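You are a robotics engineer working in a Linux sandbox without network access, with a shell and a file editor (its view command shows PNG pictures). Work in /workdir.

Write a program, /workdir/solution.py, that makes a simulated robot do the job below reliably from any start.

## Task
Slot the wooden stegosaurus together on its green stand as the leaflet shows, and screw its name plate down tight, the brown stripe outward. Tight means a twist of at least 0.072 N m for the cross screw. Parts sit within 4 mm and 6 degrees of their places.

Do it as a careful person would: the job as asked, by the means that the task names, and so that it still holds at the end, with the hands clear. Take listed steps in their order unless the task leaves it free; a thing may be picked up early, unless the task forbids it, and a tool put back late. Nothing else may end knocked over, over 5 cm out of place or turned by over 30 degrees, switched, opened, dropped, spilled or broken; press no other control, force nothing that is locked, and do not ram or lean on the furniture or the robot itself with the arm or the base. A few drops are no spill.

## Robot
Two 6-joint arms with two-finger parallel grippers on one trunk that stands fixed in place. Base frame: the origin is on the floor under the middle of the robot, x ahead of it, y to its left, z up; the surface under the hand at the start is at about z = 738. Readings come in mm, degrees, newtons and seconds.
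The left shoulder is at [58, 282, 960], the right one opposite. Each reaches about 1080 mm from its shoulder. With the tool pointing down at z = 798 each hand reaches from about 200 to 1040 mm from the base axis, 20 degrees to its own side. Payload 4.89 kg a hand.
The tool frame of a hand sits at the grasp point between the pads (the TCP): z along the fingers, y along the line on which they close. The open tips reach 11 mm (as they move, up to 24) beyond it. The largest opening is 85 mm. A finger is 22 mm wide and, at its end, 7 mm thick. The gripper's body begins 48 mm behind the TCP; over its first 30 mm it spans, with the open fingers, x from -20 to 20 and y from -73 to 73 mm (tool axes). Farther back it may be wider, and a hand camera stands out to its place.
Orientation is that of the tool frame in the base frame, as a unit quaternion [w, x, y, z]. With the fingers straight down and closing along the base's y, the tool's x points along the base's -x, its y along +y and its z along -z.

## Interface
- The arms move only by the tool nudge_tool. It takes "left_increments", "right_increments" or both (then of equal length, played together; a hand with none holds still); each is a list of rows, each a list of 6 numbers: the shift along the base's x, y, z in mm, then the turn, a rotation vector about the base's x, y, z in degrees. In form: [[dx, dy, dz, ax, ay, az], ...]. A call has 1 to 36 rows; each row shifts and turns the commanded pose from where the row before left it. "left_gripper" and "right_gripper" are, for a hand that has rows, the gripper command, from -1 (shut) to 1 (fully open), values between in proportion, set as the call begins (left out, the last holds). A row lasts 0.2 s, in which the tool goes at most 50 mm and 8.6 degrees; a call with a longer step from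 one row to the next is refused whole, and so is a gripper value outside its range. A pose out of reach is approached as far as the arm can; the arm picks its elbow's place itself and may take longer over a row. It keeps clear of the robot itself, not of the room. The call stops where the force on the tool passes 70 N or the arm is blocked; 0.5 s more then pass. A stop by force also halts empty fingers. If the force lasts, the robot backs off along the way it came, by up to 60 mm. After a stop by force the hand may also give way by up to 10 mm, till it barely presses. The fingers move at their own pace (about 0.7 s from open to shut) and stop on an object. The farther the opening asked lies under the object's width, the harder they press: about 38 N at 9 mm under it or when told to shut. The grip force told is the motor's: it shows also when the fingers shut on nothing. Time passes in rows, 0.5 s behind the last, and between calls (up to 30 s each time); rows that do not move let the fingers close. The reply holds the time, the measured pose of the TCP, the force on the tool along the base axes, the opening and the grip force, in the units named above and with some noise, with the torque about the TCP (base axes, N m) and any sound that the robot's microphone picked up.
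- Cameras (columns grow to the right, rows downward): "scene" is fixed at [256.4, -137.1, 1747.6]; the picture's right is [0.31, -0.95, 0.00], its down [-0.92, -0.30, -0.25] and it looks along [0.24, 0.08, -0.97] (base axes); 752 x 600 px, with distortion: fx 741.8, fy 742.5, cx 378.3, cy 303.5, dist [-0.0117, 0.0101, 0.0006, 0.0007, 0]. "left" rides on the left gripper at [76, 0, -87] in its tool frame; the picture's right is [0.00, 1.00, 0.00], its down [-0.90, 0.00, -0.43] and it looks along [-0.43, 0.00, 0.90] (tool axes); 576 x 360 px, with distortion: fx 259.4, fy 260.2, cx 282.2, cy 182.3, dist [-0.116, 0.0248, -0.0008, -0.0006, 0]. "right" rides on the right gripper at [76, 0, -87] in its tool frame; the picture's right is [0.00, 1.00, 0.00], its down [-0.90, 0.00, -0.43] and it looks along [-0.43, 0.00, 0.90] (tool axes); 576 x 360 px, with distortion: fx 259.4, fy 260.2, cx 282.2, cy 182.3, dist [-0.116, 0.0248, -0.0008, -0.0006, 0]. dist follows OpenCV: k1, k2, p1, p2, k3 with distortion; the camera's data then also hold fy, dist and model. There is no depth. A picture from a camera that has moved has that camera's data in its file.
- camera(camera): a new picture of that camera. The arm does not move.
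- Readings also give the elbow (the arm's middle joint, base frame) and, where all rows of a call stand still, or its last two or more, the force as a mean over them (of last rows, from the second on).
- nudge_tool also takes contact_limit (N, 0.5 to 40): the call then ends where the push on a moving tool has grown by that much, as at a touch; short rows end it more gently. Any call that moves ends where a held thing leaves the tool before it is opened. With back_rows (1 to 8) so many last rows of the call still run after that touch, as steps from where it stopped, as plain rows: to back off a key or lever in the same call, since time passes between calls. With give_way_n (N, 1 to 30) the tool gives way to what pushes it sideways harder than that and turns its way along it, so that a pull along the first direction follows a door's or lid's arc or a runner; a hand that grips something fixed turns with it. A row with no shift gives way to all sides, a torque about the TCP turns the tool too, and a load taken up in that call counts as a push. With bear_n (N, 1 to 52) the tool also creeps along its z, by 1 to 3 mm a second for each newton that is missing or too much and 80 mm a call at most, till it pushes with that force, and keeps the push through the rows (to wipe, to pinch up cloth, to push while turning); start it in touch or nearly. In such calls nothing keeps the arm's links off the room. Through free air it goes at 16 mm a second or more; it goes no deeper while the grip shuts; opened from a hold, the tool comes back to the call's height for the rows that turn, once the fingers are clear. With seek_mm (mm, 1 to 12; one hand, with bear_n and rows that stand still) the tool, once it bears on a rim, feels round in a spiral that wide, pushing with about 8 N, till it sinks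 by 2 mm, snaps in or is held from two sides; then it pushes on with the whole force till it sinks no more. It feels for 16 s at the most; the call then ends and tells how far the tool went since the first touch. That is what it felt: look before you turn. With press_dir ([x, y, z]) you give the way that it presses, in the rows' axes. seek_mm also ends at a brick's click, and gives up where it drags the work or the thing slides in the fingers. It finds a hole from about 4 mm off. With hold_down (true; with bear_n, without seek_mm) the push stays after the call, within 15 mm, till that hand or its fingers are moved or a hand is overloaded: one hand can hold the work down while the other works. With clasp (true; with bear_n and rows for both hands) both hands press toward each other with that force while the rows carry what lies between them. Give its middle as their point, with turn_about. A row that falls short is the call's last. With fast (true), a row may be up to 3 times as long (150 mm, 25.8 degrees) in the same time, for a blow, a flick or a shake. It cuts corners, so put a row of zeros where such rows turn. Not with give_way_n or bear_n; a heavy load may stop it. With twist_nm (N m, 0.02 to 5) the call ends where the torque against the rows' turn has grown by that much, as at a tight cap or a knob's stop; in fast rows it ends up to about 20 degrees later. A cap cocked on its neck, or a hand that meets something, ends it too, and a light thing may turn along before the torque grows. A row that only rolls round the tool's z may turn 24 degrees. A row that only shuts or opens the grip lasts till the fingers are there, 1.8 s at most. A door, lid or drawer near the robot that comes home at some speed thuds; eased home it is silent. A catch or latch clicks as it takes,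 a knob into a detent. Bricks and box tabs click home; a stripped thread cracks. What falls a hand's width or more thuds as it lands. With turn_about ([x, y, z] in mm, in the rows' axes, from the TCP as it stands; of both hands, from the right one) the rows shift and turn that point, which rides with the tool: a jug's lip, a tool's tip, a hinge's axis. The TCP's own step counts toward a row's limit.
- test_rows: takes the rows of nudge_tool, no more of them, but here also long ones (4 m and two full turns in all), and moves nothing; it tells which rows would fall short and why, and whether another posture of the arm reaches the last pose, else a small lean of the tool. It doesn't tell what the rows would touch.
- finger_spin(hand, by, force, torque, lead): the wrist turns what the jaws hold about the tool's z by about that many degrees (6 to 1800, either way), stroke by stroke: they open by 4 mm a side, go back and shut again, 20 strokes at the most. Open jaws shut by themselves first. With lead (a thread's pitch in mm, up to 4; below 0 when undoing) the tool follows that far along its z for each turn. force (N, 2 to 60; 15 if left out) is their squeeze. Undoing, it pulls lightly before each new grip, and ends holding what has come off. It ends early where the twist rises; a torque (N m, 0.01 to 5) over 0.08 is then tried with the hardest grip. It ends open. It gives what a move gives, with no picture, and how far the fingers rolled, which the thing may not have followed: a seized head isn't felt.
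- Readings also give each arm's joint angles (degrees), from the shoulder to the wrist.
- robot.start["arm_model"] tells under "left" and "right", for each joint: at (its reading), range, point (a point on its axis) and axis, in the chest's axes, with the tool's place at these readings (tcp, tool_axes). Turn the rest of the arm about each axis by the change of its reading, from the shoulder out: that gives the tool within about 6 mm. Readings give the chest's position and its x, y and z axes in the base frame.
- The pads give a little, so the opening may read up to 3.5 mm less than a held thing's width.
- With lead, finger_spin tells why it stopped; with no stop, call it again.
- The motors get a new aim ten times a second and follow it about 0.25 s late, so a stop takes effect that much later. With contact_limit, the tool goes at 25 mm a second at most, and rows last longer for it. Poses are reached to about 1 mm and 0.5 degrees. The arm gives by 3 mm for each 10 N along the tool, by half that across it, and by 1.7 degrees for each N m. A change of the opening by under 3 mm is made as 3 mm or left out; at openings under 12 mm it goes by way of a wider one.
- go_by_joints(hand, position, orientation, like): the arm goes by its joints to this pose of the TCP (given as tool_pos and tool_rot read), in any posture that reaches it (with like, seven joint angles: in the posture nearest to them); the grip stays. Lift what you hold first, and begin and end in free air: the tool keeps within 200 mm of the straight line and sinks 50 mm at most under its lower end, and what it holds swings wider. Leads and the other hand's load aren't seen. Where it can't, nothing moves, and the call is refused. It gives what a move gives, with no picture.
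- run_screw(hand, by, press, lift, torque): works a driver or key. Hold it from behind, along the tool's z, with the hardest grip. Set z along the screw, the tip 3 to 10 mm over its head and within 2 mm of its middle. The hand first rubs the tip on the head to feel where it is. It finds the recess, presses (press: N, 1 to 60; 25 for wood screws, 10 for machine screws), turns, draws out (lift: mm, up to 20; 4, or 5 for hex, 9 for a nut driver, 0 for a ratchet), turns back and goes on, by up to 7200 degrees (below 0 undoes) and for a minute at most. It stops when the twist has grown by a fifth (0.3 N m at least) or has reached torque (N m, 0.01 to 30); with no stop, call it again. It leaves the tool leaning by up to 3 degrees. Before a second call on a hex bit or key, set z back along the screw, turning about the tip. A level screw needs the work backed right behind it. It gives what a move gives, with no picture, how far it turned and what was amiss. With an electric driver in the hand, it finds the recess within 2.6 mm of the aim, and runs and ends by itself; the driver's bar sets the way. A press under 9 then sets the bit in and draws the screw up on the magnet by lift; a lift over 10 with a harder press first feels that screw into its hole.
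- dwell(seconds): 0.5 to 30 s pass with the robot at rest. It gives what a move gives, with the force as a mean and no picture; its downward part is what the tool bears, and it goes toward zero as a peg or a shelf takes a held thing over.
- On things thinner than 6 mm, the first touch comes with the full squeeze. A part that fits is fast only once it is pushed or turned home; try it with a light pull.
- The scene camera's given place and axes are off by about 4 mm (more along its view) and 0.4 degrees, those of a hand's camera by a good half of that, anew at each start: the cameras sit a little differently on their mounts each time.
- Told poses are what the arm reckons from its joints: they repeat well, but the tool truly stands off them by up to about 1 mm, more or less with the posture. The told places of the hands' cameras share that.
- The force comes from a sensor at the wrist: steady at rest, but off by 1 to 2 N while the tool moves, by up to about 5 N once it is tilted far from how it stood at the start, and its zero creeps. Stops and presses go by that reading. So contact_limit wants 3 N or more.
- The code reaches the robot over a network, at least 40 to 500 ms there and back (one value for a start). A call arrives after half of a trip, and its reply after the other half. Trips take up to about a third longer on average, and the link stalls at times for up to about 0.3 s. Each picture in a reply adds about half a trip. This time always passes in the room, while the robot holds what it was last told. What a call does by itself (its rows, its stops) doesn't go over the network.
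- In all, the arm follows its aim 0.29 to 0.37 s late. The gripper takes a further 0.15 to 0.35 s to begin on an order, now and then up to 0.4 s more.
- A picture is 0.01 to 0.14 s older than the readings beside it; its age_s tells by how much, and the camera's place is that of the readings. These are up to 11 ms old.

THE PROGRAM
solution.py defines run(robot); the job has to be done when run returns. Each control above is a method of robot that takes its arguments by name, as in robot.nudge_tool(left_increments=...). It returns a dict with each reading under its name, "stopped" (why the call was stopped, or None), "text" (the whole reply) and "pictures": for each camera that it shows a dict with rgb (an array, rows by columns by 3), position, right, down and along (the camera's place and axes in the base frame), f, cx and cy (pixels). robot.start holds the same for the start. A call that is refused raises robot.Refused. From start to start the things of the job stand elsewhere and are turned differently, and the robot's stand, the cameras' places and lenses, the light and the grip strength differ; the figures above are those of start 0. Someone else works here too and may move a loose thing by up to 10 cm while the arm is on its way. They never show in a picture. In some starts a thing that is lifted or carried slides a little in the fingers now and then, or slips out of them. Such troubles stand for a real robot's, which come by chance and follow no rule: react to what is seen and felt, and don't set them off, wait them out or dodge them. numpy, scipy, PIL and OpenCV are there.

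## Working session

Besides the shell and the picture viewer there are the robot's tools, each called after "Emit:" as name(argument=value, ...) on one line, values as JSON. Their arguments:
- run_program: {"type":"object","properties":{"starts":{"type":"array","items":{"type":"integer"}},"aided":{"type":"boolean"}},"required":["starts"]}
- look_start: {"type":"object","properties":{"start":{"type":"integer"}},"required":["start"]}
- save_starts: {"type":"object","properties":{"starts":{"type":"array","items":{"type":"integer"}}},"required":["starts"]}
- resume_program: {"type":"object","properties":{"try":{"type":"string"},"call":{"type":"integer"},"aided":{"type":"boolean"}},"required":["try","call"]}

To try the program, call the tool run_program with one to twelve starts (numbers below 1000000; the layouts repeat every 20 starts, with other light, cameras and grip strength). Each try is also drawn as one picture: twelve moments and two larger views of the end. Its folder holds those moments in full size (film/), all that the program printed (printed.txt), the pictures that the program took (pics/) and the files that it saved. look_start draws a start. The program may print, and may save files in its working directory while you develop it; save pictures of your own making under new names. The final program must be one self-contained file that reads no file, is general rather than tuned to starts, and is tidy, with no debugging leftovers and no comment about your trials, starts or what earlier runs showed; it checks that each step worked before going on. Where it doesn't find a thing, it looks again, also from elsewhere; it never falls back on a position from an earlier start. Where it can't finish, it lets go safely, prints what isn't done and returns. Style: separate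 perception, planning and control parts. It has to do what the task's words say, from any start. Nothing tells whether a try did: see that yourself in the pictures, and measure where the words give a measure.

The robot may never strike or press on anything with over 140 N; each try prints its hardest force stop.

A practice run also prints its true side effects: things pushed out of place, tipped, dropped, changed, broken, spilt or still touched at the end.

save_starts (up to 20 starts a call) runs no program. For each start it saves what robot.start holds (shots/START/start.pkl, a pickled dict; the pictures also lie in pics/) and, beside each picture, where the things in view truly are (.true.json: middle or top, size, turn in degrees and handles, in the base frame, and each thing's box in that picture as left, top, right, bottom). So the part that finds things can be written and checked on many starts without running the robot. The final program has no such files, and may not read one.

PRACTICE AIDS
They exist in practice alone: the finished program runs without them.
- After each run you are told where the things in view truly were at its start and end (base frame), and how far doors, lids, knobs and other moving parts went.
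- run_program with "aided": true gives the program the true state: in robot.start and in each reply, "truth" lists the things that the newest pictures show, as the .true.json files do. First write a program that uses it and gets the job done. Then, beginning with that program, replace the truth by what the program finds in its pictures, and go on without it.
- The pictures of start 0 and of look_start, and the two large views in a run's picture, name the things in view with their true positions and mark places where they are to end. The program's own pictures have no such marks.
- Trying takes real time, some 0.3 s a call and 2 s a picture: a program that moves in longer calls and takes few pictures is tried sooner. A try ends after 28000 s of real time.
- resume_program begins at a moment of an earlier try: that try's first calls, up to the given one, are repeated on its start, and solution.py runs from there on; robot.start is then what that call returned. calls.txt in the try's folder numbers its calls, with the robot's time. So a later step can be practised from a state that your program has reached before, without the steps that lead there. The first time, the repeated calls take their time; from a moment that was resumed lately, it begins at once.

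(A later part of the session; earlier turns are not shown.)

```bash
cd /workdir/w; cat src/50_control.py src/60_job.py
```

```text
# ======================================================================================
# Control: moving the arms
# ======================================================================================

class Trouble(Exception):
    """A step didn't work out."""


class Missing(Trouble):
    """A thing isn't where it was taken to be."""

    def __init__(self, body):
        super().__init__(f"the {body.name} isn't where it was")
        body.lost = True


class Arm(Hand):
    """A hand that can be moved. Its aim is the commanded pose, which the measured one scatters about."""

    GIVE = 0.4

    def __init__(self, side, robot):
        super().__init__(side, robot.start)
        self.robot, self.partner = robot, None
        self.aim, self.ordered, self.retreat = self.pose, self.width, []

    @property
    def pinning(self):
        """Whether the hand holds something down; it then knows its retreat."""
        return bool(self.retreat)

    def call(self, control, **arguments):
        try:
            reply = getattr(self.robot, control)(**arguments)
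        except self.robot.Refused as refusal:
            raise Trouble(f"{control} was refused: {refusal}") from refusal
        self.read(reply)
        self.aim, self.retreat = self.pose, []
        for arm in (self, self.partner):
            load, stopped = arm.load, reply["stopped"] or ""
            if load and (reply[f"{arm.side}_width"] < 1.5 or ("left the tool" in stopped and f"{arm.partner.side} hand" not in stopped)):
                arm.read(reply)
                arm.load = arm.hold = arm.bound = None
                raise Missing(load)
        return reply

    def play(self, rows, opening=None, **options):
        """Plays rows of increments, and tells why they were stopped, or None."""
        if opening is not None:
            self.ordered = opening
            options[f"{self.side}_gripper"] = float(np.clip(2 * opening / FULL_OPENING - 1, -1, 1))
        rows = np.array(rows, float).tolist()
        for first in range(0, len(rows), 36):
            stopped = self.call("nudge_tool", **{f"{self.side}_increments": rows[first:first + 36]}, **options)["stopped"]
            if stopped:
                return stopped
        return None

    def follow(self, corners, step=42.0, **options):
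        """Goes through these poses on straight lines, and tells why it was stopped, or None."""
        poses = [self.aim]
        for corner in corners:
            if len(poses) == 1 or max(gap(poses[-1], corner)) > 0.01:
                poses += self.chain.way(poses[-1], corner, step, 8.0)
        told = [pose @ inverse(self.offset) for pose in poses]
        rows = [np.r_[b[:3, 3] - a[:3, 3], rotation_between(a, b)] for a, b in zip(told, told[1:])]
        stopped = self.play(rows + [np.zeros(6)] * (len(rows) > 1), **options)
        reached = min(poses, key=lambda pose: sum(gap(pose, self.pose))) if stopped else poses[-1]
        if is_near(reached, self.pose, 1.5, 0.8):
            self.aim = blend(reached, self.pose, 0.25)
        elif not stopped and norm(self.force) > 4:
            self.aim = reached
        return stopped

    def move(self, *corners, **options):
        """Goes through free air."""
        stopped = self.follow(corners, **options)
        if stopped or not is_near(self.pose, corners[-1], 8, 4):
            raise Trouble(f"the {self.side} arm didn't get there ({stopped or 'it fell short'})")

    def lift(self, height=Carry.LIFT):
        self.move(raised(self.pose, height), step=10.0)

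    def weigh(self):
        aim = self.aim
        self.call("dwell", seconds=0.8)
        self.aim = aim
        return self.force

    def set_fingers(self, opening):
        if max(abs(opening - self.width), abs(opening - self.ordered)) > 1.5:
            aim = self.aim
            if not self.play([np.zeros(6)], opening):
                self.aim = aim

    def feel(self, goal, step=5.0, limit=4.0):
        """Goes gently toward the goal, and tells whether a touch ended that."""
        return bool(self.follow([goal], step, contact_limit=limit))

    def settle(self, goal, way=-UP):
        """Gets in line with the goal and comes to it along this way; tells whether a touch ended that."""
        left = (goal[:3, 3] - self.pose[:3, 3]) @ way
        return self.feel(shift(*(-0.7 * left * way)) @ goal) or self.feel(goal, 3.0)

    def bear(self, force, stroke=np.zeros(3), **options):
        """Pushes down with that force, and meanwhile slides by the stroke."""
        aim = shift(*stroke) @ self.aim
        if not self.play([np.r_[stroke / 3, 0, 0, 0]] * 3 + [np.zeros(6)] * 3, bear_n=force, press_dir=[0, 0, -1], **options):
            self.aim = raised(aim, self.pose[2, 3] - aim[2, 3] - self.GIVE * self.force[2])

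    def unpin(self):
        if self.pinning:
            self.move(*self.retreat, step=10.0)

    def grasp(self, part, grip):
        """Shuts the fingers, which square the part between them, and tells whether they hold it."""
        if grip.low and grip.width > 15:
            self.set_fingers(grip.width - 2)
        self.set_fingers(0)
        note("grasp", part.name, self.width, grip.width, self.force) #DEV
        if not grip.holds_at(self.width):
            return False
        miss = inverse(part.pose @ grip.tool) @ self.pose
        self.hold = inverse(grip.tool @ shift(miss[0, 3], 0, miss[2, 3]) @ turn(y=rotation_between(np.eye(4), miss)[1]))
        self.load, self.gripped, part.pose, part.base = part, self.hold, self.pose @ self.hold, None
        return True

    def let_go(self, room=13.0):
        self.load = self.hold = self.bound = None
        self.set_fingers(self.width + room)


class Rig:
    """Both arms in their world."""

    def __init__(self, robot):
        self.robot = robot
        self.arms = left, right = Arm("left", robot), Arm("right", robot)
        left.partner, right.partner = right, left
        self.world = World(self.arms)

    def picture(self, arm):
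        data = self.robot.camera(camera=arm.side)["pictures"][arm.side]
        return Picture(data, arm.correction, arm.screens(self.world.other(arm)))

    def free_arms(self):
        return [arm for arm in self.arms if not arm.load]

    def make_room(self, arm, place):
        """Parks the other arm if it is near a place where this one has to work."""
        other = self.world.other(arm)
        if other.outward * (other.pose[1, 3] - place[1]) < 330:
            self.park(other)

    def step_out(self, arm):
        """Takes a hand from under or behind the other arm, and tells whether it was there."""
        way = Room(self.world, arm).way_out()
        if way:
            arm.move(*way)
        return bool(way)

    def park(self, arm, far=False):
        """Takes the arm out of the other one's way."""
        goal = self.world.parking(arm, far)
        while gap(arm.pose, goal)[0] > 20 and gap(arm.pose, self.world.parking(arm, far=True))[0] > 20:
            route = Room(self.world, arm).route(goal)
            if route:
                arm.move(*route)
            elif not self.step_out(arm):
                raise Trouble(f"the {arm.side} arm has no way out")

    def travel(self, arm, goal, **options):
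        """Takes the arm to a pose by a free way; the other arm makes room if it has to."""
        route = Room(self.world, arm).route(goal)
        if not route and self.step_out(arm):
            route = Room(self.world, arm).route(goal)
        for far in (False, True):
            if not route:
                self.park(self.world.other(arm), far)
                route = Room(self.world, arm).route(goal)
        if not route:
            raise Trouble(f"the {arm.side} arm has no free way")
        arm.move(*route, **options)

    def look(self, arm, points, stations, **options):
        """A list with a picture of the points from one of the stations; empty where none can be had."""
        goal = Room(self.world, arm).viewpoint(np.atleast_2d(points), stations, **options)
        if goal is None and self.step_out(arm):
            goal = Room(self.world, arm).viewpoint(np.atleast_2d(points), stations, **options)
        if goal is None:
            return []
        with contextlib.suppress(Trouble):
            self.travel(arm, goal)
        return [self.picture(arm)] if is_near(arm.pose, goal, 60, 15) else []

    def bear_on(self, arm, part, force):
        """Sets the shut fingers on top of a part, where they go on pushing; tells whether they do."""
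        arm.set_fingers(0)
        self.step_out(arm)
        room = Room(self.world, arm)
        for entry, pose in itertools.islice(pressing_ways(room, part), 40):
            if room.route(entry):
                self.travel(arm, entry)
                if not arm.feel(pose) and arm.feel(raised(pose, -26), 1.2, 4.0):
                    arm.bear(force, hold_down=True)
                    arm.retreat = [raised(arm.pose, 10), entry]
                else:
                    arm.move(raised(arm.pose, 10), entry, step=10.0)
                note("bear", part.name, arm.side, inverse(part.pose) @ pose @ shift(z=24), arm.pose[:3, 3] - pose[:3, 3], arm.force) #DEV
                break
        return arm.pinning

    def steady(self, arm, part):
        """Has the arm hold the work down against a push or a pull on the part, and tells whether it does."""
        anchors = [self.world.bodies[name] for name in ANCHORS.get(part.name, ("stand",)) if not arm.load]
        return arm.pinning or any(self.bear_on(arm, anchor, 18.0) for anchor in anchors)

    def back_off(self):
        """After a mishap, takes the hands up from what they are at."""
        for arm in self.arms:
            arm.bound = None
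            with contextlib.suppress(Trouble):
                arm.unpin()
                if not arm.load and 1.5 < arm.width < FULL_OPENING - 13:
                    arm.let_go()
                room = Room(self.world, arm)
                if room.clearance(arm.pose) < Room.MARGIN:
                    ways = [raised(arm.pose, 30), arm.pose @ shift(z=-30), raised(arm.pose, 15)]
                    arm.feel(next((pose for pose in ways if room.clearance(pose) > -3), ways[0]), 4.0, 15.0)


# ======================================================================================
# Control: handling the parts
# ======================================================================================

class Handler:
    """Takes things, passes them from hand to hand and sets them down."""

    def __init__(self, rig, lookout):
        self.rig, self.world, self.lookout = rig, rig.world, lookout
        self.towed = set()

    def fetch(self, part, goals, rise):
        """Gets the part into a hand that can take it to one of the goals, and gives that last stage."""
        plan = Carry(self.world, part, goals, rise).plan()
        if not plan:
            self.bring_nearer(part, goals, rise)
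            plan = Carry(self.world, part, goals, rise).plan()
        if not plan:
            raise Trouble(f"no hand can take the {part.name} there")
        note("plan", part.name, *[x for s in plan for x in (s.hand.side, s.grip.tool, s.grip.cost)]) #DEV
        plan[0].grip.tried_by.append(plan[0].hand)
        self.take(plan[0].hand, part, plan[0].grip)
        if len(plan) > 1:
            self.hand_over(*plan)
        return plan[-1]

    def bring_nearer(self, part, goals, rise):
        if any(arm.load is part for arm in self.rig.arms):
            self.unload()
            raise Missing(part)
        stage = stopover(self.world, part, goals, rise)
        if stage:
            note("stopover", stage.hand.side, stage.grip.tool, stage.pose) #DEV
            self.take(stage.hand, part, stage.grip)
            self.set_down(stage.hand, stage.pose)
            self.lookout.locate(part.name)
        else:
            self.tow(part.root)

    def tow(self, holder):
        stage = holder.name == "backbone rest" and holder not in self.towed and towing(self.world, self.lookout.locate(holder.name))
        if stage:
            self.seize(stage.hand, holder, stage.grip, 10)
            self.towed.add(holder)
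            stage.hand.load = None
            start = stage.hand.pose
            stage.hand.feel(shift(*stage.pose[:3, 3] - holder.pose[:3, 3]) @ start, 3.0, 8.0)
            self.world.move(holder, stage.hand.pose @ inverse(start) @ holder.pose)
            stage.hand.let_go()
            stage.hand.move(raised(stage.hand.pose @ shift(z=-15), 15))

    def seize(self, arm, part, grip, hover=Carry.LIFT):
        _TAG[0] = "take " + part.name #DEV
        self.rig.make_room(arm, part.middle)
        arm.set_fingers(grip.opening)
        self.rig.travel(arm, raised(part.pose @ grip.tool, hover))
        before = part.pose #DEV
        score = refit(part, [self.rig.picture(arm)], self.world)
        note("hover", part.name, score, part.pose, inverse(before) @ part.pose); note_truth(part.name) #DEV
        if score < LIKELY or not self.close_in(arm, part, grip, -UP):
            raise Missing(part)

    @staticmethod
    def close_in(arm, part, grip, way):
        """Brings the open fingers round the part along this way, shuts them and tells whether they hold it."""
        def past(distance):
            return shift(*distance * way) @ part.pose @ grip.tool

        if arm.settle(past(-2.5 * grip.low), way):
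            return False
        if grip.low:
            advance = finger_reach(grip.width) - finger_reach(grip.opening) + (0.2 if grip.width == SHANK else 0.8)
            if arm.feel(past(advance + 3.5), 1.0, 3.0):
                note("low", (arm.pose - past(advance))[:3, 3] @ way) #DEV
                part.pose = shift(*way * ((arm.pose - past(advance))[:3, 3] @ way)) @ part.pose
            arm.follow([past(0)])
        return arm.grasp(part, grip)

    def take(self, arm, part, grip):
        if arm.load is not part:
            base, helper = part.base, self.world.other(arm)
            fast = part.root.name == "stand" and SEATS[part.name].bite >= SOCKET_DEPTH
            self.seize(arm, part, grip)
            if fast and not self.rig.steady(helper, part):
                part.base = base
                arm.let_go()
                raise Trouble(f"the work can't be held while the {part.name} is pulled out")
            arm.move(raised(arm.pose, 16), step=4.0)
            arm.lift(Carry.LIFT - 16)
            helper.unpin()

    def hand_over(self, first, second):
        giver, taker, part = first.hand, second.hand, first.hand.load
        _TAG[0] = "pass " + part.name #DEV
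        self.rig.travel(giver, first.pose @ inverse(giver.hold))
        taker.set_fingers(second.grip.opening)
        self.rig.travel(taker, part.pose @ second.grip.tool @ shift(z=-Carry.STAND_OFF))
        sight_offer(giver, self.rig.picture(giver), self.rig.picture(taker), self.world)
        if not self.close_in(taker, part, second.grip, taker.pose[:3, 2]):
            taker.set_fingers(second.grip.opening)
            taker.move(taker.pose @ shift(z=-Carry.STAND_OFF), step=10.0)
            raise Trouble(f"the {part.name} didn't pass to the {taker.side} hand")
        giver.let_go()
        giver.move(giver.pose @ shift(z=-Carry.STAND_OFF), step=10.0)
        self.rig.park(giver)

    def set_down(self, arm, pose):
        """Lowers the load till it touches the table at about this pose."""
        tool = pose @ inverse(arm.hold)
        self.rig.travel(arm, raised(tool, Carry.LIFT))
        if not arm.feel(raised(tool, 4)):
            arm.feel(raised(tool, -15), 1.0, 3.0)
        arm.load.lost = True
        arm.let_go()
        arm.lift()

    def unload(self):
        """Lays what the hands hold on the bare table."""
        for arm in self.rig.arms:
            for spot in free_spots(self.world, arm.load, 25) if arm.load else ():
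                part, room = arm.load, Room(self.world, arm, alone=True)
                poses = [pointing_down(spot, yaw) @ arm.hold for yaw in range(-150, 151, 30)]
                poses = [raised(pose, spot[2] - apply(pose, part.shape.cloud)[:, 2].min()) for pose in poses]
                free = [pose for pose in poses if room.clearance(raised(pose, 10) @ inverse(arm.hold)) > 7]
                if free:
                    self.set_down(arm, free[0])
                    break

    def straighten(self, rib):
        """Takes a rib that sits askew by its top and sets it right, and the backbone along with it."""
        base, goal = rib.base, rightful_pose(self.world, rib.name)
        for stage in Carry(self.world, rib, [goal], Carry.LIFT).direct() or ():
            self.seize(stage.hand, rib, stage.grip)
            rib.base = base
            stage.hand.feel(raised(rightful_pose(self.world, rib.name), -0.5) @ inverse(stage.hand.hold), 0.5, 8.0)
            stage.hand.let_go()
            stage.hand.lift()

    def press_home(self, part):
        """Pushes on a part that stands too high in its seat."""
        _TAG[0] = "press " + part.name #DEV
        levers = part.name in OVERHANGING
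        middle = part.root.pose[1, 3] * levers
        for arm in sorted(self.rig.free_arms(), key=lambda arm: -arm.outward * (part.pose[1, 3] - middle)):
            helper = self.world.other(arm)
            self.rig.make_room(arm, part.middle)
            if levers:
                self.rig.park(arm)
                arm.set_fingers(0)
                arm.bound = next((pose for _, pose in pressing_ways(Room(self.world, arm, alone=True), part)), None)
            force = 16.0 if not levers or self.rig.steady(helper, part) else 5.0
            arm.bound = None
            pressed = self.rig.bear_on(arm, part, force)
            arm.unpin()
            helper.unpin()
            if pressed:
                return
```

```bash
cd /workdir/w; cat src/70_run.py; cat dev.py; cat build.sh; cat t47.py; cat o.sh
```

```text
# ======================================================================================
# The job
# ======================================================================================

class Job:
    """Works through the leaflet's steps, and through each one again until it has worked."""

    SCREWS = ("screw 1", "screw 2")
    RIBS = ("red rib", "orange rib", "yellow rib", "blue rib")
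    WOODWORK = ("short legs", "tall legs", "backbone", *RIBS, "tail spikes", "head")
    ATTEMPTS = 7
    ATTEMPTS = 4 #DEV

    def __init__(self, robot):
        self.rig = Rig(robot)
        self.world, self.lookout = self.rig.world, Lookout(self.rig)
        self.handler = Handler(self.rig, self.lookout)
        self.steps = [("survey", "kit"), ("fit", "name plate"), *itertools.product(("find", "fit", "tighten"), self.SCREWS),
                      ("put back", "screwdriver"), ("reach", "backbone"), *itertools.product(("fit", "check"), self.WOODWORK),
                      *[("straighten", rib) for rib in self.RIBS]]
        self.actions = {"survey": lambda _: self.lookout.survey(), "find": self.lookout.locate, "fit": self.fit, "put back": self.fit,
                        "tighten": self.tighten, "reach": self.get_in_reach, "check": self.check, "straighten": self.straighten}
        self.inspected, self.jammed, self.driver_as_found = False, None, None

    def do(self):
        while self.steps and self.persist(*self.steps[0]):
            self.steps.pop(0)
        for action in (self.handler.unload, *[functools.partial(self.rig.park, arm) for arm in self.rig.arms * 2]):
            with contextlib.suppress(Trouble):
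                action()
        self.steps = self.steps[:1] #DEV
        print("Not done: " + ", ".join(map(" ".join, self.steps)) if self.steps else "All done.")

    def persist(self, verb, name):
        for _ in range(self.ATTEMPTS):
            try:
                note("STEP", verb, name) #DEV
                self.actions[verb](name)
                return True
            except Trouble as trouble:
                note("TROUBLE", trouble) #DEV
                reason = trouble
                self.rig.back_off()
        print(f"Couldn't {verb} the {name}: {reason}.")
        return False

    def fit(self, name):
        seat = SEATS[name]
        self.lookout.locate(self.lookout.locate(seat.base).root.name)
        for mate in seat.mates:
            self.fit(mate)
        part = self.lookout.locate(name)
        if part.base is not self.world.bodies[seat.base] or not self.is_in_line(part) or part is self.jammed:
            self.inspected, self.jammed = False, None
            if any(arm.load not in (None, part) for arm in self.rig.arms):
                self.handler.unload()
            stage = self.handler.fetch(part, self.goals_of(part), seat.rise)
            FITTINGS.get(name, RibFitting)(self.rig, stage.hand, seat, stage.pose).do()
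        if name in self.WOODWORK and seat.height(self.world, part) > 2:
            self.press_home(part)
        if not self.is_in_line(part):
            raise Trouble(f"the {name} doesn't sit right")

    def goals_of(self, part):
        """The poses that the part may end in; the screwdriver is to be turned as it was, if that can be done."""
        seat = SEATS[part.name]
        if part.name == "screwdriver":
            former = [seat.nearest(self.world, self.driver_as_found)]
            if Carry(self.world, part, former, seat.rise).direct():
                return former
        return seat.goals(self.world)

    def press_home(self, part):
        """A part that doesn't yield to a push is jammed, and has to be fitted anew unless another one rests on it."""
        seat = SEATS[part.name]
        self.inspected = False
        self.handler.press_home(part)
        self.lookout.inspect([*map(self.world.bodies.get, seat.mates), part])
        if part.lost or seat.height(self.world, part) > 3:
            if not any(part.name in SEATS[other.name].mates for other in self.world.group(part.root)[1:]):
                self.jammed = None if part.lost else part
            raise Trouble(f"the {part.name} isn't home")

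    def is_in_line(self, part):
        seat = SEATS[part.name]
        if part.name != "name plate" or any(body.name in self.SCREWS for body in self.world.group(part.root)):
            return seat.has_entered(self.world, part)
        holes = np.array([(-HOLE_X, 0, 0), (HOLE_X, 0, 0)])
        return norm((apply(part.pose, holes) - apply(seat.nearest(self.world, part), holes))[:, :2]).max() < 1.2

    def tighten(self, name):
        self.lookout.locate("stand")
        driver = self.lookout.locate("screwdriver")
        self.driver_as_found = self.driver_as_found or copy.copy(driver)
        if any(arm.load is driver and Tightening.has_slid(arm) for arm in self.rig.arms):
            self.fit("screwdriver")
        seat = Tightening.seat_on(self.world.bodies[name])
        stage = self.handler.fetch(driver, seat.goals(self.world), seat.rise)
        Tightening(self.rig, stage.hand, seat, stage.pose).do()

    def get_in_reach(self, name):
        """Draws the holder of a part that is too far off nearer, while nothing on the stand is in the way of that."""
        seat, part = SEATS[name], self.lookout.locate(name)
        if not Carry(self.world, part, seat.goals(self.world), seat.rise).plan():
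            self.handler.tow(part.root)

    def inspect(self):
        if not self.inspected:
            self.lookout.inspect([self.world.bodies[part] for part in self.WOODWORK if self.world.bodies[part].root.name == "stand"])
            self.inspected = True

    def check(self, name):
        self.inspect()
        self.fit(name)

    def straighten(self, name):
        self.check(name)
        rib = self.world.bodies[name]
        points = np.array([(0, 0, 0), rib.shape.middle])
        if norm(apply(rib.pose, points) - apply(rightful_pose(self.world, name), points)).max() > 2:
            self.inspected = False
            self.handler.straighten(rib)
            self.check(name)


def run(robot):
    Job(robot).do()


# ---- development wrapper ----
import pickle, time, traceback, warnings; warnings.filterwarnings("ignore", "Gimbal")
_LOG = []; _OUT = [None]; _LAST = {}; _TAG = ['']
np.set_printoptions(precision=2, suppress=True, linewidth=170)
def pp(T): return '[%.2f %.2f %.2f | %.2f %.2f %.2f]' % (*T[:3, 3], *Rotation.from_matrix(T[:3, :3]).as_euler('xyz', degrees=True))
def note(*a):
    print('%6.1f c%d p%d' % (_LAST.get('t', 0), _Spy.n, len(_LOG)), *[pp(x) if isinstance(x, np.ndarray) and x.shape == (4, 4) else '%.2f' % x if isinstance(x, float) else x for x in a], file=_OUT[0], flush=True)
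_TRUE = {'short legs': 'short leg', 'tall legs': 'tall leg', 'tail spikes': 'tail spike', 'screw 1': 'cross', 'screw 2': 'cross', 'backbone': 'dinosaur backbone'}
def note_truth(*names):
    T = [t for l in _LOG[-2:][::-1] if l['n'] >= _Spy.n - 1 for t in l['truth'] or [] if 'centre' in t]
    S = [t for t in T if t['name'] == 'dinosaur stand']; out = {}
    for t in T:
        if any(_TRUE.get(n, n) in t['name'] for n in names):
            rel = ' rel%s' % apply(inverse(shift(*S[0]['centre']) @ turn(z=S[0]['yaw']) @ shift(z=8)), t['centre']).round() if S and t['name'] != 'dinosaur stand' else ''
            out['%s %s y%d t%d%s' % (t['name'][-9:], np.int32(t['centre']), t['yaw'], t['tilt'], rel)] = 1
    if out: note('   TRUTH', '; '.join(out))
class _Spy:
    n = 0; world = None
    def __init__(s, r): s.r = r; s.start = r.start; s.Refused = r.Refused; _LAST.update({k: v for k, v in r.start.items() if k not in ('pictures', 'truth', 'arm_model')})
    def __getattr__(s, name):
        def f(**k):
            d = getattr(s.r, name)(**k); _Spy.n += 1
            if name == 'camera':
                w = _Spy.world; pic = dict(d['pictures'][k['camera']])
                pic['rgb'] = cv2.imencode('.png', np.asarray(pic['rgb'], np.uint8))[1]
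                _LOG.append(dict(tag=_TAG[0], h=k['camera'], pic=pic, st=dict(_LAST), truth=d.get('truth'), n=_Spy.n,
                                 corr={h.side: h.correction.copy() for h in w.hands} if w else None, table=w.table if w else None,
                                 bodies={n: b.pose.copy() for n, b in w.bodies.items()} if w else None,
                                 loads={h.side: (h.load.name, h.hold.copy()) for h in w.hands if h.load}, bench=w.bench, bases={n: b.base and b.base.name for n, b in w.bodies.items()}))
            elif 't' in d:
                _LAST.update({k: v for k, v in d.items() if k not in ('pictures', 'truth', 'text')})
                h = k.get('hand') or ('left' if 'left_increments' in k else 'right')
                print('c%d' % _Spy.n, name, h, {a: np.round(np.sum(b, 0), 1).tolist() + [len(b)] if 'incr' in a else b for a, b in k.items()}, d[h + '_tool_pos'], d[h + '_contact_force'], d[h + '_torque'], d[h + '_width'], d['stopped'], d.get('heard'), file=open('calls.log', 'a'))
                ex = [l[:200] for l in d['text'].split('\n') if not l.startswith(('t:', 'left_', 'right_', 'chest', 'stops so')) and 'joints allow' not in l and 'as was asked' not in l]
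                if ex: note('   >', name, {a: b for a, b in k.items() if 'incr' not in a}, ex)
            return d
        return f
def restore(robot, run, i):
    l = pickle.load(open('/workdir/runs/%s/log.pkl' % run, 'rb'))[i]
    st = pickle.load(open('/workdir/runs/%s/start.pkl' % run, 'rb')); robot.start = st; pickle.dump(st, open('start.pkl', 'wb'))
    rig = Rig(robot); w = rig.world; w.table = l['table']
    for n, T in l['bodies'].items(): w.bodies[n] = Body(n, shape_of(n), T)
    for n, b in l['bases'].items(): w.bodies[n].base = w.bodies.get(b)
    w.fence_off(); now = robot.dwell(seconds=0.5)
    for a in rig.arms:
        a.correction = l['corr'][a.side]
        if a.side in l['loads']: a.load, a.hold = w.bodies[l['loads'][a.side][0]], l['loads'][a.side][1]; a.gripped = a.hold
        a.read(now); a.aim = a.pose
    return rig
_run = run
_World = World
class World(_World):
    def __init__(s, *a): super().__init__(*a); _Spy.world = s
def run(robot):
    _OUT[0] = open('out.txt', 'w'); t = time.process_time()
    pickle.dump(dict(robot.start), open('start.pkl', 'wb'))
    try: _run(_Spy(robot))
    except Exception:
        note(traceback.format_exc()); print(traceback.format_exc()[-100:])
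    finally:
        note('cpu', time.process_time() - t); pickle.dump(_LOG, open('log.pkl', 'wb'))
#!/bin/bash
# build.sh final | build.sh dev [extra.py]   (lines ending in "#DEV" exist only in dev builds)
cd /workdir/w
if [ "$1" = final ]; then cat src/*.py | grep -v '#DEV$' > ../solution.py; else cat src/*.py $2 dev.py > ../solution.py; fi
python -c "import ast;ast.parse(open('/workdir/solution.py').read())"; wc -l ../solution.py
import re,glob,numpy as np
for d in sorted(glob.glob('/workdir/runs/03[2-9]_*')+glob.glob('/workdir/runs/04*')):
    try: O=open(d+'/out.txt').read();C={int(l.split()[0][1:]):l for l in open(d+'/calls.log')}
    except Exception: continue
    for m in re.finditer(r' c(\d+) p\d+ grasp screw \d ([\d.]+) 4.00',O):
        n=int(m[1]);o=[]
        hv=re.findall(r'hover screw \d [\d.]+ \[([^|]*)\| \S+ \S+ (\S+)\]',O[:m.start()])[-1];tip=np.array(hv[0].split(),float);yaw=np.radians(float(hv[1]))
        for k in (n-2,n-1,n):
            v=[np.array(x.split(','),float) for x in re.findall(r'\[([^\]]*)\]',C[k].split('}')[1])[:2]]
            o.append('%.1f/%.1fN'%(v[0][2]-tip[2]+2-24.4,v[1][2]))
        e=v[0]-tip;w0=re.findall(r'\] ([\d.]+) ',C[n-1])[-1]
        print(d[-11:],C[n].split()[2][0],*o,'along %.1f across %.1f'%(e[0]*np.cos(yaw)+e[1]*np.sin(yaw),-e[0]*np.sin(yaw)+e[1]*np.cos(yaw)),w0,m[2],'LOST' if 'left the tool' in C[n+1] else '')
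#!/bin/bash
# o.sh START|RUN [pattern] [width] [from step] [to step]: newest out.txt of that start, without the survey
case $1 in *_*) f=/workdir/runs/$1;; *) f=$(ls -d /workdir/runs/*_start$1 | tail -1);; esac; echo $f
sed -n "/${4:-.}/,/${5:-NEVER}/p" $f/out.txt | grep -v -E ' p([0-9]|1[0-9]|20) (find|stand |calib|touch [0-9])' | grep -E "${2:-.}" | sed "s/  */ /g; s/\[ /[/g; s/^ *[0-9.]* //; s/{'hand.*} //; s/\(\.[0-9]\)[0-9]\( [-0-9|]\|\]\)/\1\2/g" | cut -c1-${3:-200}
```

```bash
cd /workdir/w; cat src/47_plan.py
```

```text
class Grip:
    """A way to hold a part: the tool's pose in the part's frame.

    A low one has the tips just short of what bears the part; in a rough one the part turns as it likes.
    """

    def __init__(self, tool, width, cost=0.0, low=False, rough=False):
        self.tool, self.width, self.cost, self.low, self.rough = tool, width, cost, low, rough
        self.opening = float(round(width + (5 if width == SCREW_HEAD else 13)))
        self.tried_by = []

    def holds_at(self, width):
        return width > 1.5 and abs(width - self.width) < (9 if self.rough else 4)


def pinches(spot, approach, closing, width, cost=0.0, rolls=(0,), beyond=8.0, low=False):
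    """Grips whose tips reach so far beyond a spot, rolled about it, with the camera on either side."""
    closing, grips = np.array(closing, float), []
    for roll, side in itertools.product(sorted({*rolls, *np.negative(rolls)}), (1, -1)):
        way = turn(*closing * roll)[:3, :3] @ approach
        tool = frame(spot + way * (beyond - finger_reach(width)), way, side * closing)
        grips.append(Grip(tool, width, cost + abs(roll) / 15, low))
    return grips


@functools.cache
def grips_of(name):
    x, y, _ = np.eye(3)
    shape, rolls, grips = shape_of(name), (0, 12, 24, 36, 46), []
    top = shape.box.high[2]
    if name == "backbone":
        for along in (14, -16, 46, -46, 80):
            spot = (along, 0, np.interp(along, list(BACK_LINE), list(BACK_LINE.values())) - 15)
            grips += pinches(spot, -UP, y, BOARD, abs(along - 14) / 25, rolls)
        for side, (along, height, width) in itertools.product((y, -y), ((16, 56.6, 45.5), (60, 53, 41))):
            grips += pinches((along, 0, height), side, UP, width, 2 + along / 50, beyond=1.8, low=True)
    elif name in RACKED:
        if name == "tail spikes":
            spots = [(0, 0, 31), (0, 16, 33), (0, -16, 33), (0, 19, 38), (0, -19, 38)]
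        else:
            spots = [(0, 0, top - depth) for depth in ((14,) if name.endswith("legs") else (13, 10, 7))]
        for spot in spots:
            grips += pinches(spot, -UP, x, BOARD, norm(np.subtract(spot, spots[0])) / 6, rolls)
        width = 2 * shape.points[shape.points[:, 2] < 9, 1].max()
        for side in (x, -x):
            grips += pinches((0, 0, 4), side, y, width, 2, beyond=1.8, low=True)
    elif name == "head":
        for way in (-UP, UP, x, -x):
            grips += pinches((4, 0, 13), way, y, 22, 0, rolls[:4])
        for way in (-UP, y, -y):
            grips += pinches((0, 0, 8), way, x, 46, 3, rolls[:3], beyond=4)
    elif name == "name plate":
        for way, along in itertools.product((-UP, UP), (0, 30, -30)):
            grips += pinches((along, 0, PLATE_HEIGHT / 2), way, y, 22, abs(along) / 10, beyond=2.2, low=True)
            grips += pinches((along, 0, PLATE_HEIGHT / 2) - 6.5 * way, way, y, 22, 3 + abs(along) / 10, (45,), beyond=0)
    elif name == "screwdriver":
        for closing in (x, y):
            grips += pinches((0, 0, 70), -UP, closing, 33)
            for way in (np.cross(closing, UP), np.cross(UP, closing)):
                grips += pinches((0, 0, 44), way, closing, 26.5, 3, beyond=7)
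    else:
        lying = inverse(lying_screw([0, 0, 0], 0))
        for yaw in (0, 180):
            grips.append(Grip(lying @ pointing_down([11.5, 0, finger_reach(SHANK) - 2.5], yaw), SHANK, yaw / 120, low=True))
        slants = ((0, 0, 2.5), (6, 0, 2.5), (-6, 0, 2.5), (-5, 22, 0.3), (5, -22, 0.3), (-9.2, 42, 2), (9.2, -42, 2))
        for yaw, (offset, roll, beyond) in itertools.product(range(0, 360, 30), slants):
            tool = pointing_down([-3, 0, 0], yaw, roll) @ shift(offset, 0, beyond - finger_reach(12))
            grips.append(Grip(lying @ tool, 12.0, 2 + abs(heading(yaw)[1]) + abs(offset) / 6 + abs(roll) / 20, True, True))
        for grip in pinches((0, 0, SHANK_LENGTH - 3.5), UP, y, SHANK, rolls=(46,), beyond=0):
            grips.append(Grip(grip.tool @ shift(-FINGER_WIDTH / 2 * np.sign(grip.tool[2, 0])), SHANK, grip.cost))
        grips += pinches((0, 0, SHANK_LENGTH), -UP, y, SCREW_HEAD, beyond=0.9)
    return sorted(grips, key=lambda grip: grip.cost)


@dataclasses.dataclass
class Seat:
    """Where a part belongs: on which body, and at what pose on it, which it may take with any of the turns.

    The part meets its fit depth above that pose, and has to come straight down from rise above it, past its mates.
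    Once there it has some play along and about its axes, at the height of its joint.
    """

    base: str
    pose: np.ndarray
    depth: float
    rise: float
    play: tuple
    joint: float = 0.0
    turns: tuple = (0, 180)
    mates: tuple = ()

    @property
    def bite(self):
        """The height from which the part is fast in every direction: crossed notches are so only half way in."""
        return min(self.depth, NOTCH_DEPTH)

    def goals(self, world):
        return [world.bodies[self.base].pose @ self.pose @ turn(z=yaw) for yaw in self.turns]

    def nearest(self, world, part):
        goal = min(self.goals(world), key=lambda pose: gap(pose, part.pose)[1])
        return frame(goal[:3, 3], goal[:3, 2], part.pose[:3, 1]) if self.turns == ANY_WAY else goal

    def is_ready(self, world):
        base = world.bodies.get(self.base)
        return bool(base) and (base.name not in SEATS or base.root.name == "stand")

    def has_entered(self, world, part):
        miss = inverse(self.nearest(world, part)) @ part.pose
        x, y, z = apply(miss, self.joint * UP) - self.joint * UP
        return np.hypot(x, y) < 5 and -7 < z < self.depth + 1 and miss[2, 2] > 0.98 and miss[0, 0] > 0.98

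    def height(self, world, part):
        """How far the part stands above its place, at the worse of its joints."""
        joints = np.array([(x, 0, self.joint) for x in ((-SLOT_X, SLOT_X) if part.name == "backbone" else (0,))])
        return float((apply(inverse(self.nearest(world, part)) @ part.pose, joints) - joints)[:, 2].max())


def screw_seat(along):
    """A screw's seat is where it comes to its thread."""
    depth = SHANK_LENGTH - THREAD_DEPTH
    return Seat("stand", shift(along, HOLE_Y, PLATE_HEIGHT - depth), depth, 24, (0.4, 0.4, 2, 2, 2, 0), 3, ANY_WAY, ("name plate",))


def leg_seat(along):
    return Seat("stand", shift(along, SLOT_Y, -SLOT_DEPTH), SLOT_DEPTH, SLOT_DEPTH + 16, (0.3, 0.4, 0.6, 0.3, 1.5, 0.3), 6)


def rib_seat(name, along):
    points = SHAPES[name].points
    joint = points[np.abs(points[:, 1]) < 2, 2].min()
    pose = shift(along, 0, BACK_LINE[along] - NOTCH_DEPTH - joint)
    return Seat("backbone", pose, 2 * NOTCH_DEPTH, joint + 26, (1, 1, 1, 2, 2, 2.5), joint, mates=("backbone",))


ANY_WAY, TOW, TAIL_START = tuple(range(0, 360, 45)), 40.0, 7.5
SEATS = {
    "name plate": Seat("stand", shift(0, HOLE_Y), 0, 45, (1, 1, 0.2, 0, 0, 1), turns=(0,)),
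    "screw 1": screw_seat(-HOLE_X),
    "screw 2": screw_seat(HOLE_X),
    "screwdriver": Seat("fittings stand", shift(DRIVER_X, 0, DRIVER_FLOOR), 32, 48, (1, 1, 1, 2, 2, 10), 15, ANY_WAY),
    "short legs": leg_seat(-SLOT_X),
    "tall legs": leg_seat(SLOT_X),
    "backbone": Seat("stand", shift(0, SLOT_Y, 32.4), 2 * NOTCH_DEPTH, 40, (1.6, 0.4, 0.7, 1.5, 0.4, 0.3), 36, (0,),
                     ("short legs", "tall legs")),
    "red rib": rib_seat("red rib", -32),
    "orange rib": rib_seat("orange rib", 0),
    "yellow rib": rib_seat("yellow rib", 32),
    "blue rib": rib_seat("blue rib", 96),
    "tail spikes": rib_seat("tail spikes", 130),
    "head": Seat("backbone", shift(NECK_X - SOCKET_X, 0, NECK_TOP - SOCKET_DEPTH), SOCKET_DEPTH, SOCKET_DEPTH + 16,
                 (1, 1, 1, 2, 2, 2), 6, (0,), ("backbone",)),
}

# What is held down while a part is forced, if not the stand. A push on the overhanging ones levers the backbone up.
OVERHANGING = {"blue rib": ("orange rib", "red rib"), "tail spikes": ("orange rib", "red rib"), "head": ("orange rib", "yellow rib")}
ANCHORS = {**dict.fromkeys(("red rib", "orange rib", "yellow rib"), ("backbone", "stand")), **OVERHANGING}


def rightful_pose(world, name):
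    """Where a part belongs on the stand, with none of the joints' play taken up."""
    if name not in SEATS:
        return world.bodies[name].pose
    seat = SEATS[name]
    return rightful_pose(world, seat.base) @ inverse(world.bodies[seat.base].pose) @ seat.nearest(world, world.bodies[name])


def access_cost(room, grip, pose, rise):
    """What it costs to have the open hand at a grip on a part at this pose, and to go straight up from there."""
    tool = pose @ grip.tool
    if tool[2, 2] > -0.66 or (grip.low and not grip.rough and tool[2, 2] > -0.9):
        return np.inf
    corners = apply(tool, [(side * FINGER_WIDTH / 2, 0, finger_reach(grip.width)) for side in (1, -1)])
    if corners[:, 2].min() < room.world.table - 1.5:
        return np.inf
    least = np.inf
    for height in (2, rise / 3, rise):
        least = min(least, room.clearance(raised(tool, height), grip.opening, loaded=False))
        if least < 0.8:
            return np.inf
    joints = room.hand.chain.solve(raised(tool, rise))
    return 0.4 * max(0.0, 6 - least) + abs(joints[5]) / 200 + ramp(joints[2], 70, 0) + ramp(abs(joints[5]), 140, 170)


class Stage:
    """One hand's share in carrying a part: with this grip, it takes the part to that pose."""

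    def __init__(self, hand, grip, pose):
        self.hand, self.grip, self.pose = hand, grip, pose


class Carry:
    """Plans how a part gets from where it is to one of some goals: in one hand, or from hand to hand."""

    LIFT, STAND_OFF = 40.0, 40.0

    def __init__(self, world, part, goals, rise):
        self.world, self.part, self.goals, self.rise = world, part, goals, rise
        self.rooms = {hand: Room(world, hand, without=[part], alone=True) for hand in world.hands}
        self.options = [(hand, grip) for grip in grips_of(part.name) for hand in world.hands]
        held = [(hand, Grip(inverse(hand.hold), hand.width)) for hand in world.hands if hand.load is part]
        self.firsts = held or self.options
        self.taking, self.putting = functools.cache(self._taking), functools.cache(self._putting)

    def _taking(self, hand, grip):
        if hand.load is self.part:
            return 0.0
        return access_cost(self.rooms[hand], grip, self.part.pose, self.LIFT) + 0.7 * grip.tried_by.count(hand) ** 2

    def _putting(self, hand, grip):
        short = TAIL_START * (self.part.name == "tail spikes")
        costs = [access_cost(self.rooms[hand], grip, raised(goal, short), self.rise) for goal in self.goals]
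        goal = self.goals[int(np.argmin(costs))]
        crosses = hand.outward * (goal[1, 3] - self.world.bodies["stand"].pose[1, 3]) < 0
        return min(costs) + 4 * (crosses and self.part.name in OVERHANGING), goal

    def plan(self):
        return self.direct() or self.passed_on()

    def direct(self):
        best, least = None, np.inf
        for hand, grip in self.firsts:
            if grip.cost < least and grip.cost + self.taking(hand, grip) < least:
                cost, goal = self.putting(hand, grip)
                cost += grip.cost + self.taking(hand, grip)
                best, least = ([Stage(hand, grip, goal)], cost) if cost < least else (best, least)
        return best

    def passed_on(self):
        takers = [(hand, grip) for hand, grip in self.firsts if not grip.rough and self.taking(hand, grip) < np.inf]
        pairs = [(a[1].cost + b[1].cost + self.taking(*a) + self.putting(*b)[0], *a, *b)
                 for a in takers for b in self.options if a[0] is not b[0] and self.putting(*b)[0] < np.inf]
        for _, giver, first, taker, second in sorted(pairs, key=lambda pair: pair[0])[:60]:
            meeting = self._meeting(giver, first, taker, second) if self._fit_together(first, second) else None
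            if meeting is not None:
                return [Stage(giver, first, meeting), Stage(taker, second, self.putting(taker, second)[1])]
        return None

    @staticmethod
    def _fit_together(first, second):
        """Whether both hands can be on the part at once."""
        if not 60 < angle_between(first.tool[:3, 2], second.tool[:3, 2]) < 140:
            return False
        skin = np.vstack([block.skin(5) for block in hand_blocks(first.opening)])
        points = apply(inverse(second.tool) @ first.tool, skin)
        return all(block.distance(points).min() > 1.1 for block in hand_blocks(second.opening))

    def _meeting(self, giver, first, taker, second):
        """A pose of the part, low over the table if it may be, at which both hands lean in to it from their sides."""
        a, b = first.tool[:3, 2], second.tool[:3, 2]
        in_part = frame((first.tool[:3, 3] + second.tool[:3, 3]) / 2, a + b, giver.outward * (b - a))
        x, y, _ = self.world.bodies["stand"].middle
        for back, height, share, pitch in itertools.product((0, 100, 220), (130, 190, 260), (0.7, 0), (0, 25)):
            pose = pointing_down([max(x - back, 430), share * y, self.world.table + height], 0, pitch) @ inverse(in_part)
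            tools = {giver: pose @ first.tool, taker: pose @ second.tool}
            if all(self.rooms[hand].clearance(tools[hand] @ shift(z=-off), grip.opening, loaded=False) > Room.MARGIN + 6
                   for hand, grip in ((giver, first), (taker, second)) for off in (0, self.STAND_OFF)):
                links = [np.vstack(hand.limbs(hand.chain.solve(tool))) for hand, tool in tools.items()]
                cloud = apply(pose, self.part.shape.cloud[::5])
                free = min(cdist(cloud, self.rooms[giver].balls[:, :3]).min(), cloud[:, 2].min() - self.world.table)
                if cdist(*links).min() > 2 * Hand.LINK_RADIUS + 40 and free > 35:
                    return pose
        return None


def free_spots(world, part, room_needed):
    """Places on the table, amid the things that are known on it, with that much room round them; the handiest first."""
    others = [body for body in world.besides(part) if body.name != "leaflet"]
    hull = cv2.convexHull(np.float32(np.vstack([body.cloud for body in others])[:, :2]))
    clouds = np.vstack([body.cloud for body in world.besides(part)])
    spots = apply(world.bench, [(x, y, 0) for x in range(-300, 301, 20) for y in range(-400, 401, 20)])
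    spots = spots[[cv2.pointPolygonTest(hull, (float(x), float(y)), True) > 10 for x, y, _ in spots]]
    room = cdist(spots[:, :2], clouds[:, :2]).min(1)
    costs = norm(spots[:, :2] - (520, 0)) - 3 * np.minimum(room, room_needed + 40)
    chosen = []
    for i in np.argsort(costs):
        if room[i] > room_needed and all(norm(spots[i] - other) > 60 for other in chosen):
            chosen.append(spots[i])
    return chosen


def stopover(world, part, goals, rise):
    """The stage that sets a part down, as it lies but for its yaw, where it can be taken on from; or None."""
    lying = shift(*-part.middle[:2], -part.cloud[:, 2].min()) @ part.pose
    goals_between = []
    for spot in free_spots(world, part, part.shape.radius + 15)[:5]:
        poses = [shift(*spot) @ turn(z=yaw) @ lying for yaw in (0, 90, -90, 180)]
        goals_between += [pose for pose in poses if Carry(world, Body(part.name, part.shape, pose), goals, rise).plan()]
        plan = goals_between and Carry(world, part, goals_between, Carry.LIFT).direct()
        if plan:
            return plan[0]
    return None


def towing(world, holder):
    """The stage that draws the backbone's rest a little nearer by one of its posts, or None."""
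    x = np.eye(3)[0]
    grips = [grip for along, height in ((SLOT_X, 46), (-SLOT_X, 30)) for across in (14, -14)
             for grip in pinches((along, across, height), -UP, x, 12, rolls=(46,), beyond=3)]
    best, least = None, np.inf
    for hand in world.hands:
        room = Room(world, hand, without=[holder], alone=True)
        goal = shift(*TOW * unit((hand.chain.points[0] - holder.middle) * (1, 1, 0))) @ holder.pose
        for grip in grips:
            cost = grip.cost + access_cost(room, grip, holder.pose, 10) + access_cost(room, grip, goal, 10)
            best, least = (Stage(hand, grip, goal), cost) if cost < least else (best, least)
    return best


def pressing_spots(world, part):
    """The places at which a part can be pushed down, on whatever is topmost there; the better ones first."""
    places = {"stand": [(0, -15), (0, 45), (0, HOLE_Y), *itertools.product((-62, 62), (-40,)), *itertools.product((-86, 86), (-15, 46))],
              "backbone": [(x, 0) for x in (0, -32, 32, 50, -50, 62, -62)], "head": [(SOCKET_X, 0)]}.get(part.name, [(0, 0)])
    cloud = apply(inverse(part.pose), np.vstack([body.cloud for body in world.group(part.root)]))
    return [apply(part.pose, (*place, cloud[norm(cloud[:, :2] - place) < 8, 2].max())) for place in places]


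def finger_on(spot, pose):
    """The pose, shifted so that the lowest edge of the shut fingers is at the spot."""
    edge = np.r_[np.clip(-5 * pose[2, :2], -1, 1) * (10, 6), finger_reach(0)]
    return shift(*spot - apply(pose, edge)) @ pose


def pressing_ways(room, part):
    """Straight ways of the shut hand, each from free air to just over a place at which it can push the part down."""
    if part.name == "tail spikes":
        between = [frame(apply(part.pose, (43 + finger_reach(0)) * UP), -UP, side * part.pose[:3, 0]) for side in (1, -1)]
        yield from ((raised(pose, 50), pose) for pose in between if room.is_free(raised(pose, 50), pose, 3))
    slants = [(0, 0), (12, 0), *itertools.product((24, 40, 54, 66), (0, 40, -40, 80, -80, 130, -130))]
    for spot, (lean, swing) in itertools.product(pressing_spots(room.world, part), slants):
        away = bearing(spot - room.world.other(room.hand).pose[:3, 3]) + swing
        tilt = turn(*lean * heading(away + 90))
        poses = [finger_on(spot + 10 * UP, tilt @ pointing_down(spot, away + yaw)) for yaw in range(0, 360, 90 if lean else 30)]
        for pose in sorted(poses, key=lambda pose: gap(pose, room.hand.pose)[1]):
            if room.clearance(pose) > 6:
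                for entry in (raised(pose, 25), raised(pose @ shift(z=-60), 10), raised(pose @ shift(z=-130), 10)):
                    if room.clearance(entry) > Room.MARGIN + 4 and room.is_free(entry, pose, 6):
                        yield entry, pose
```

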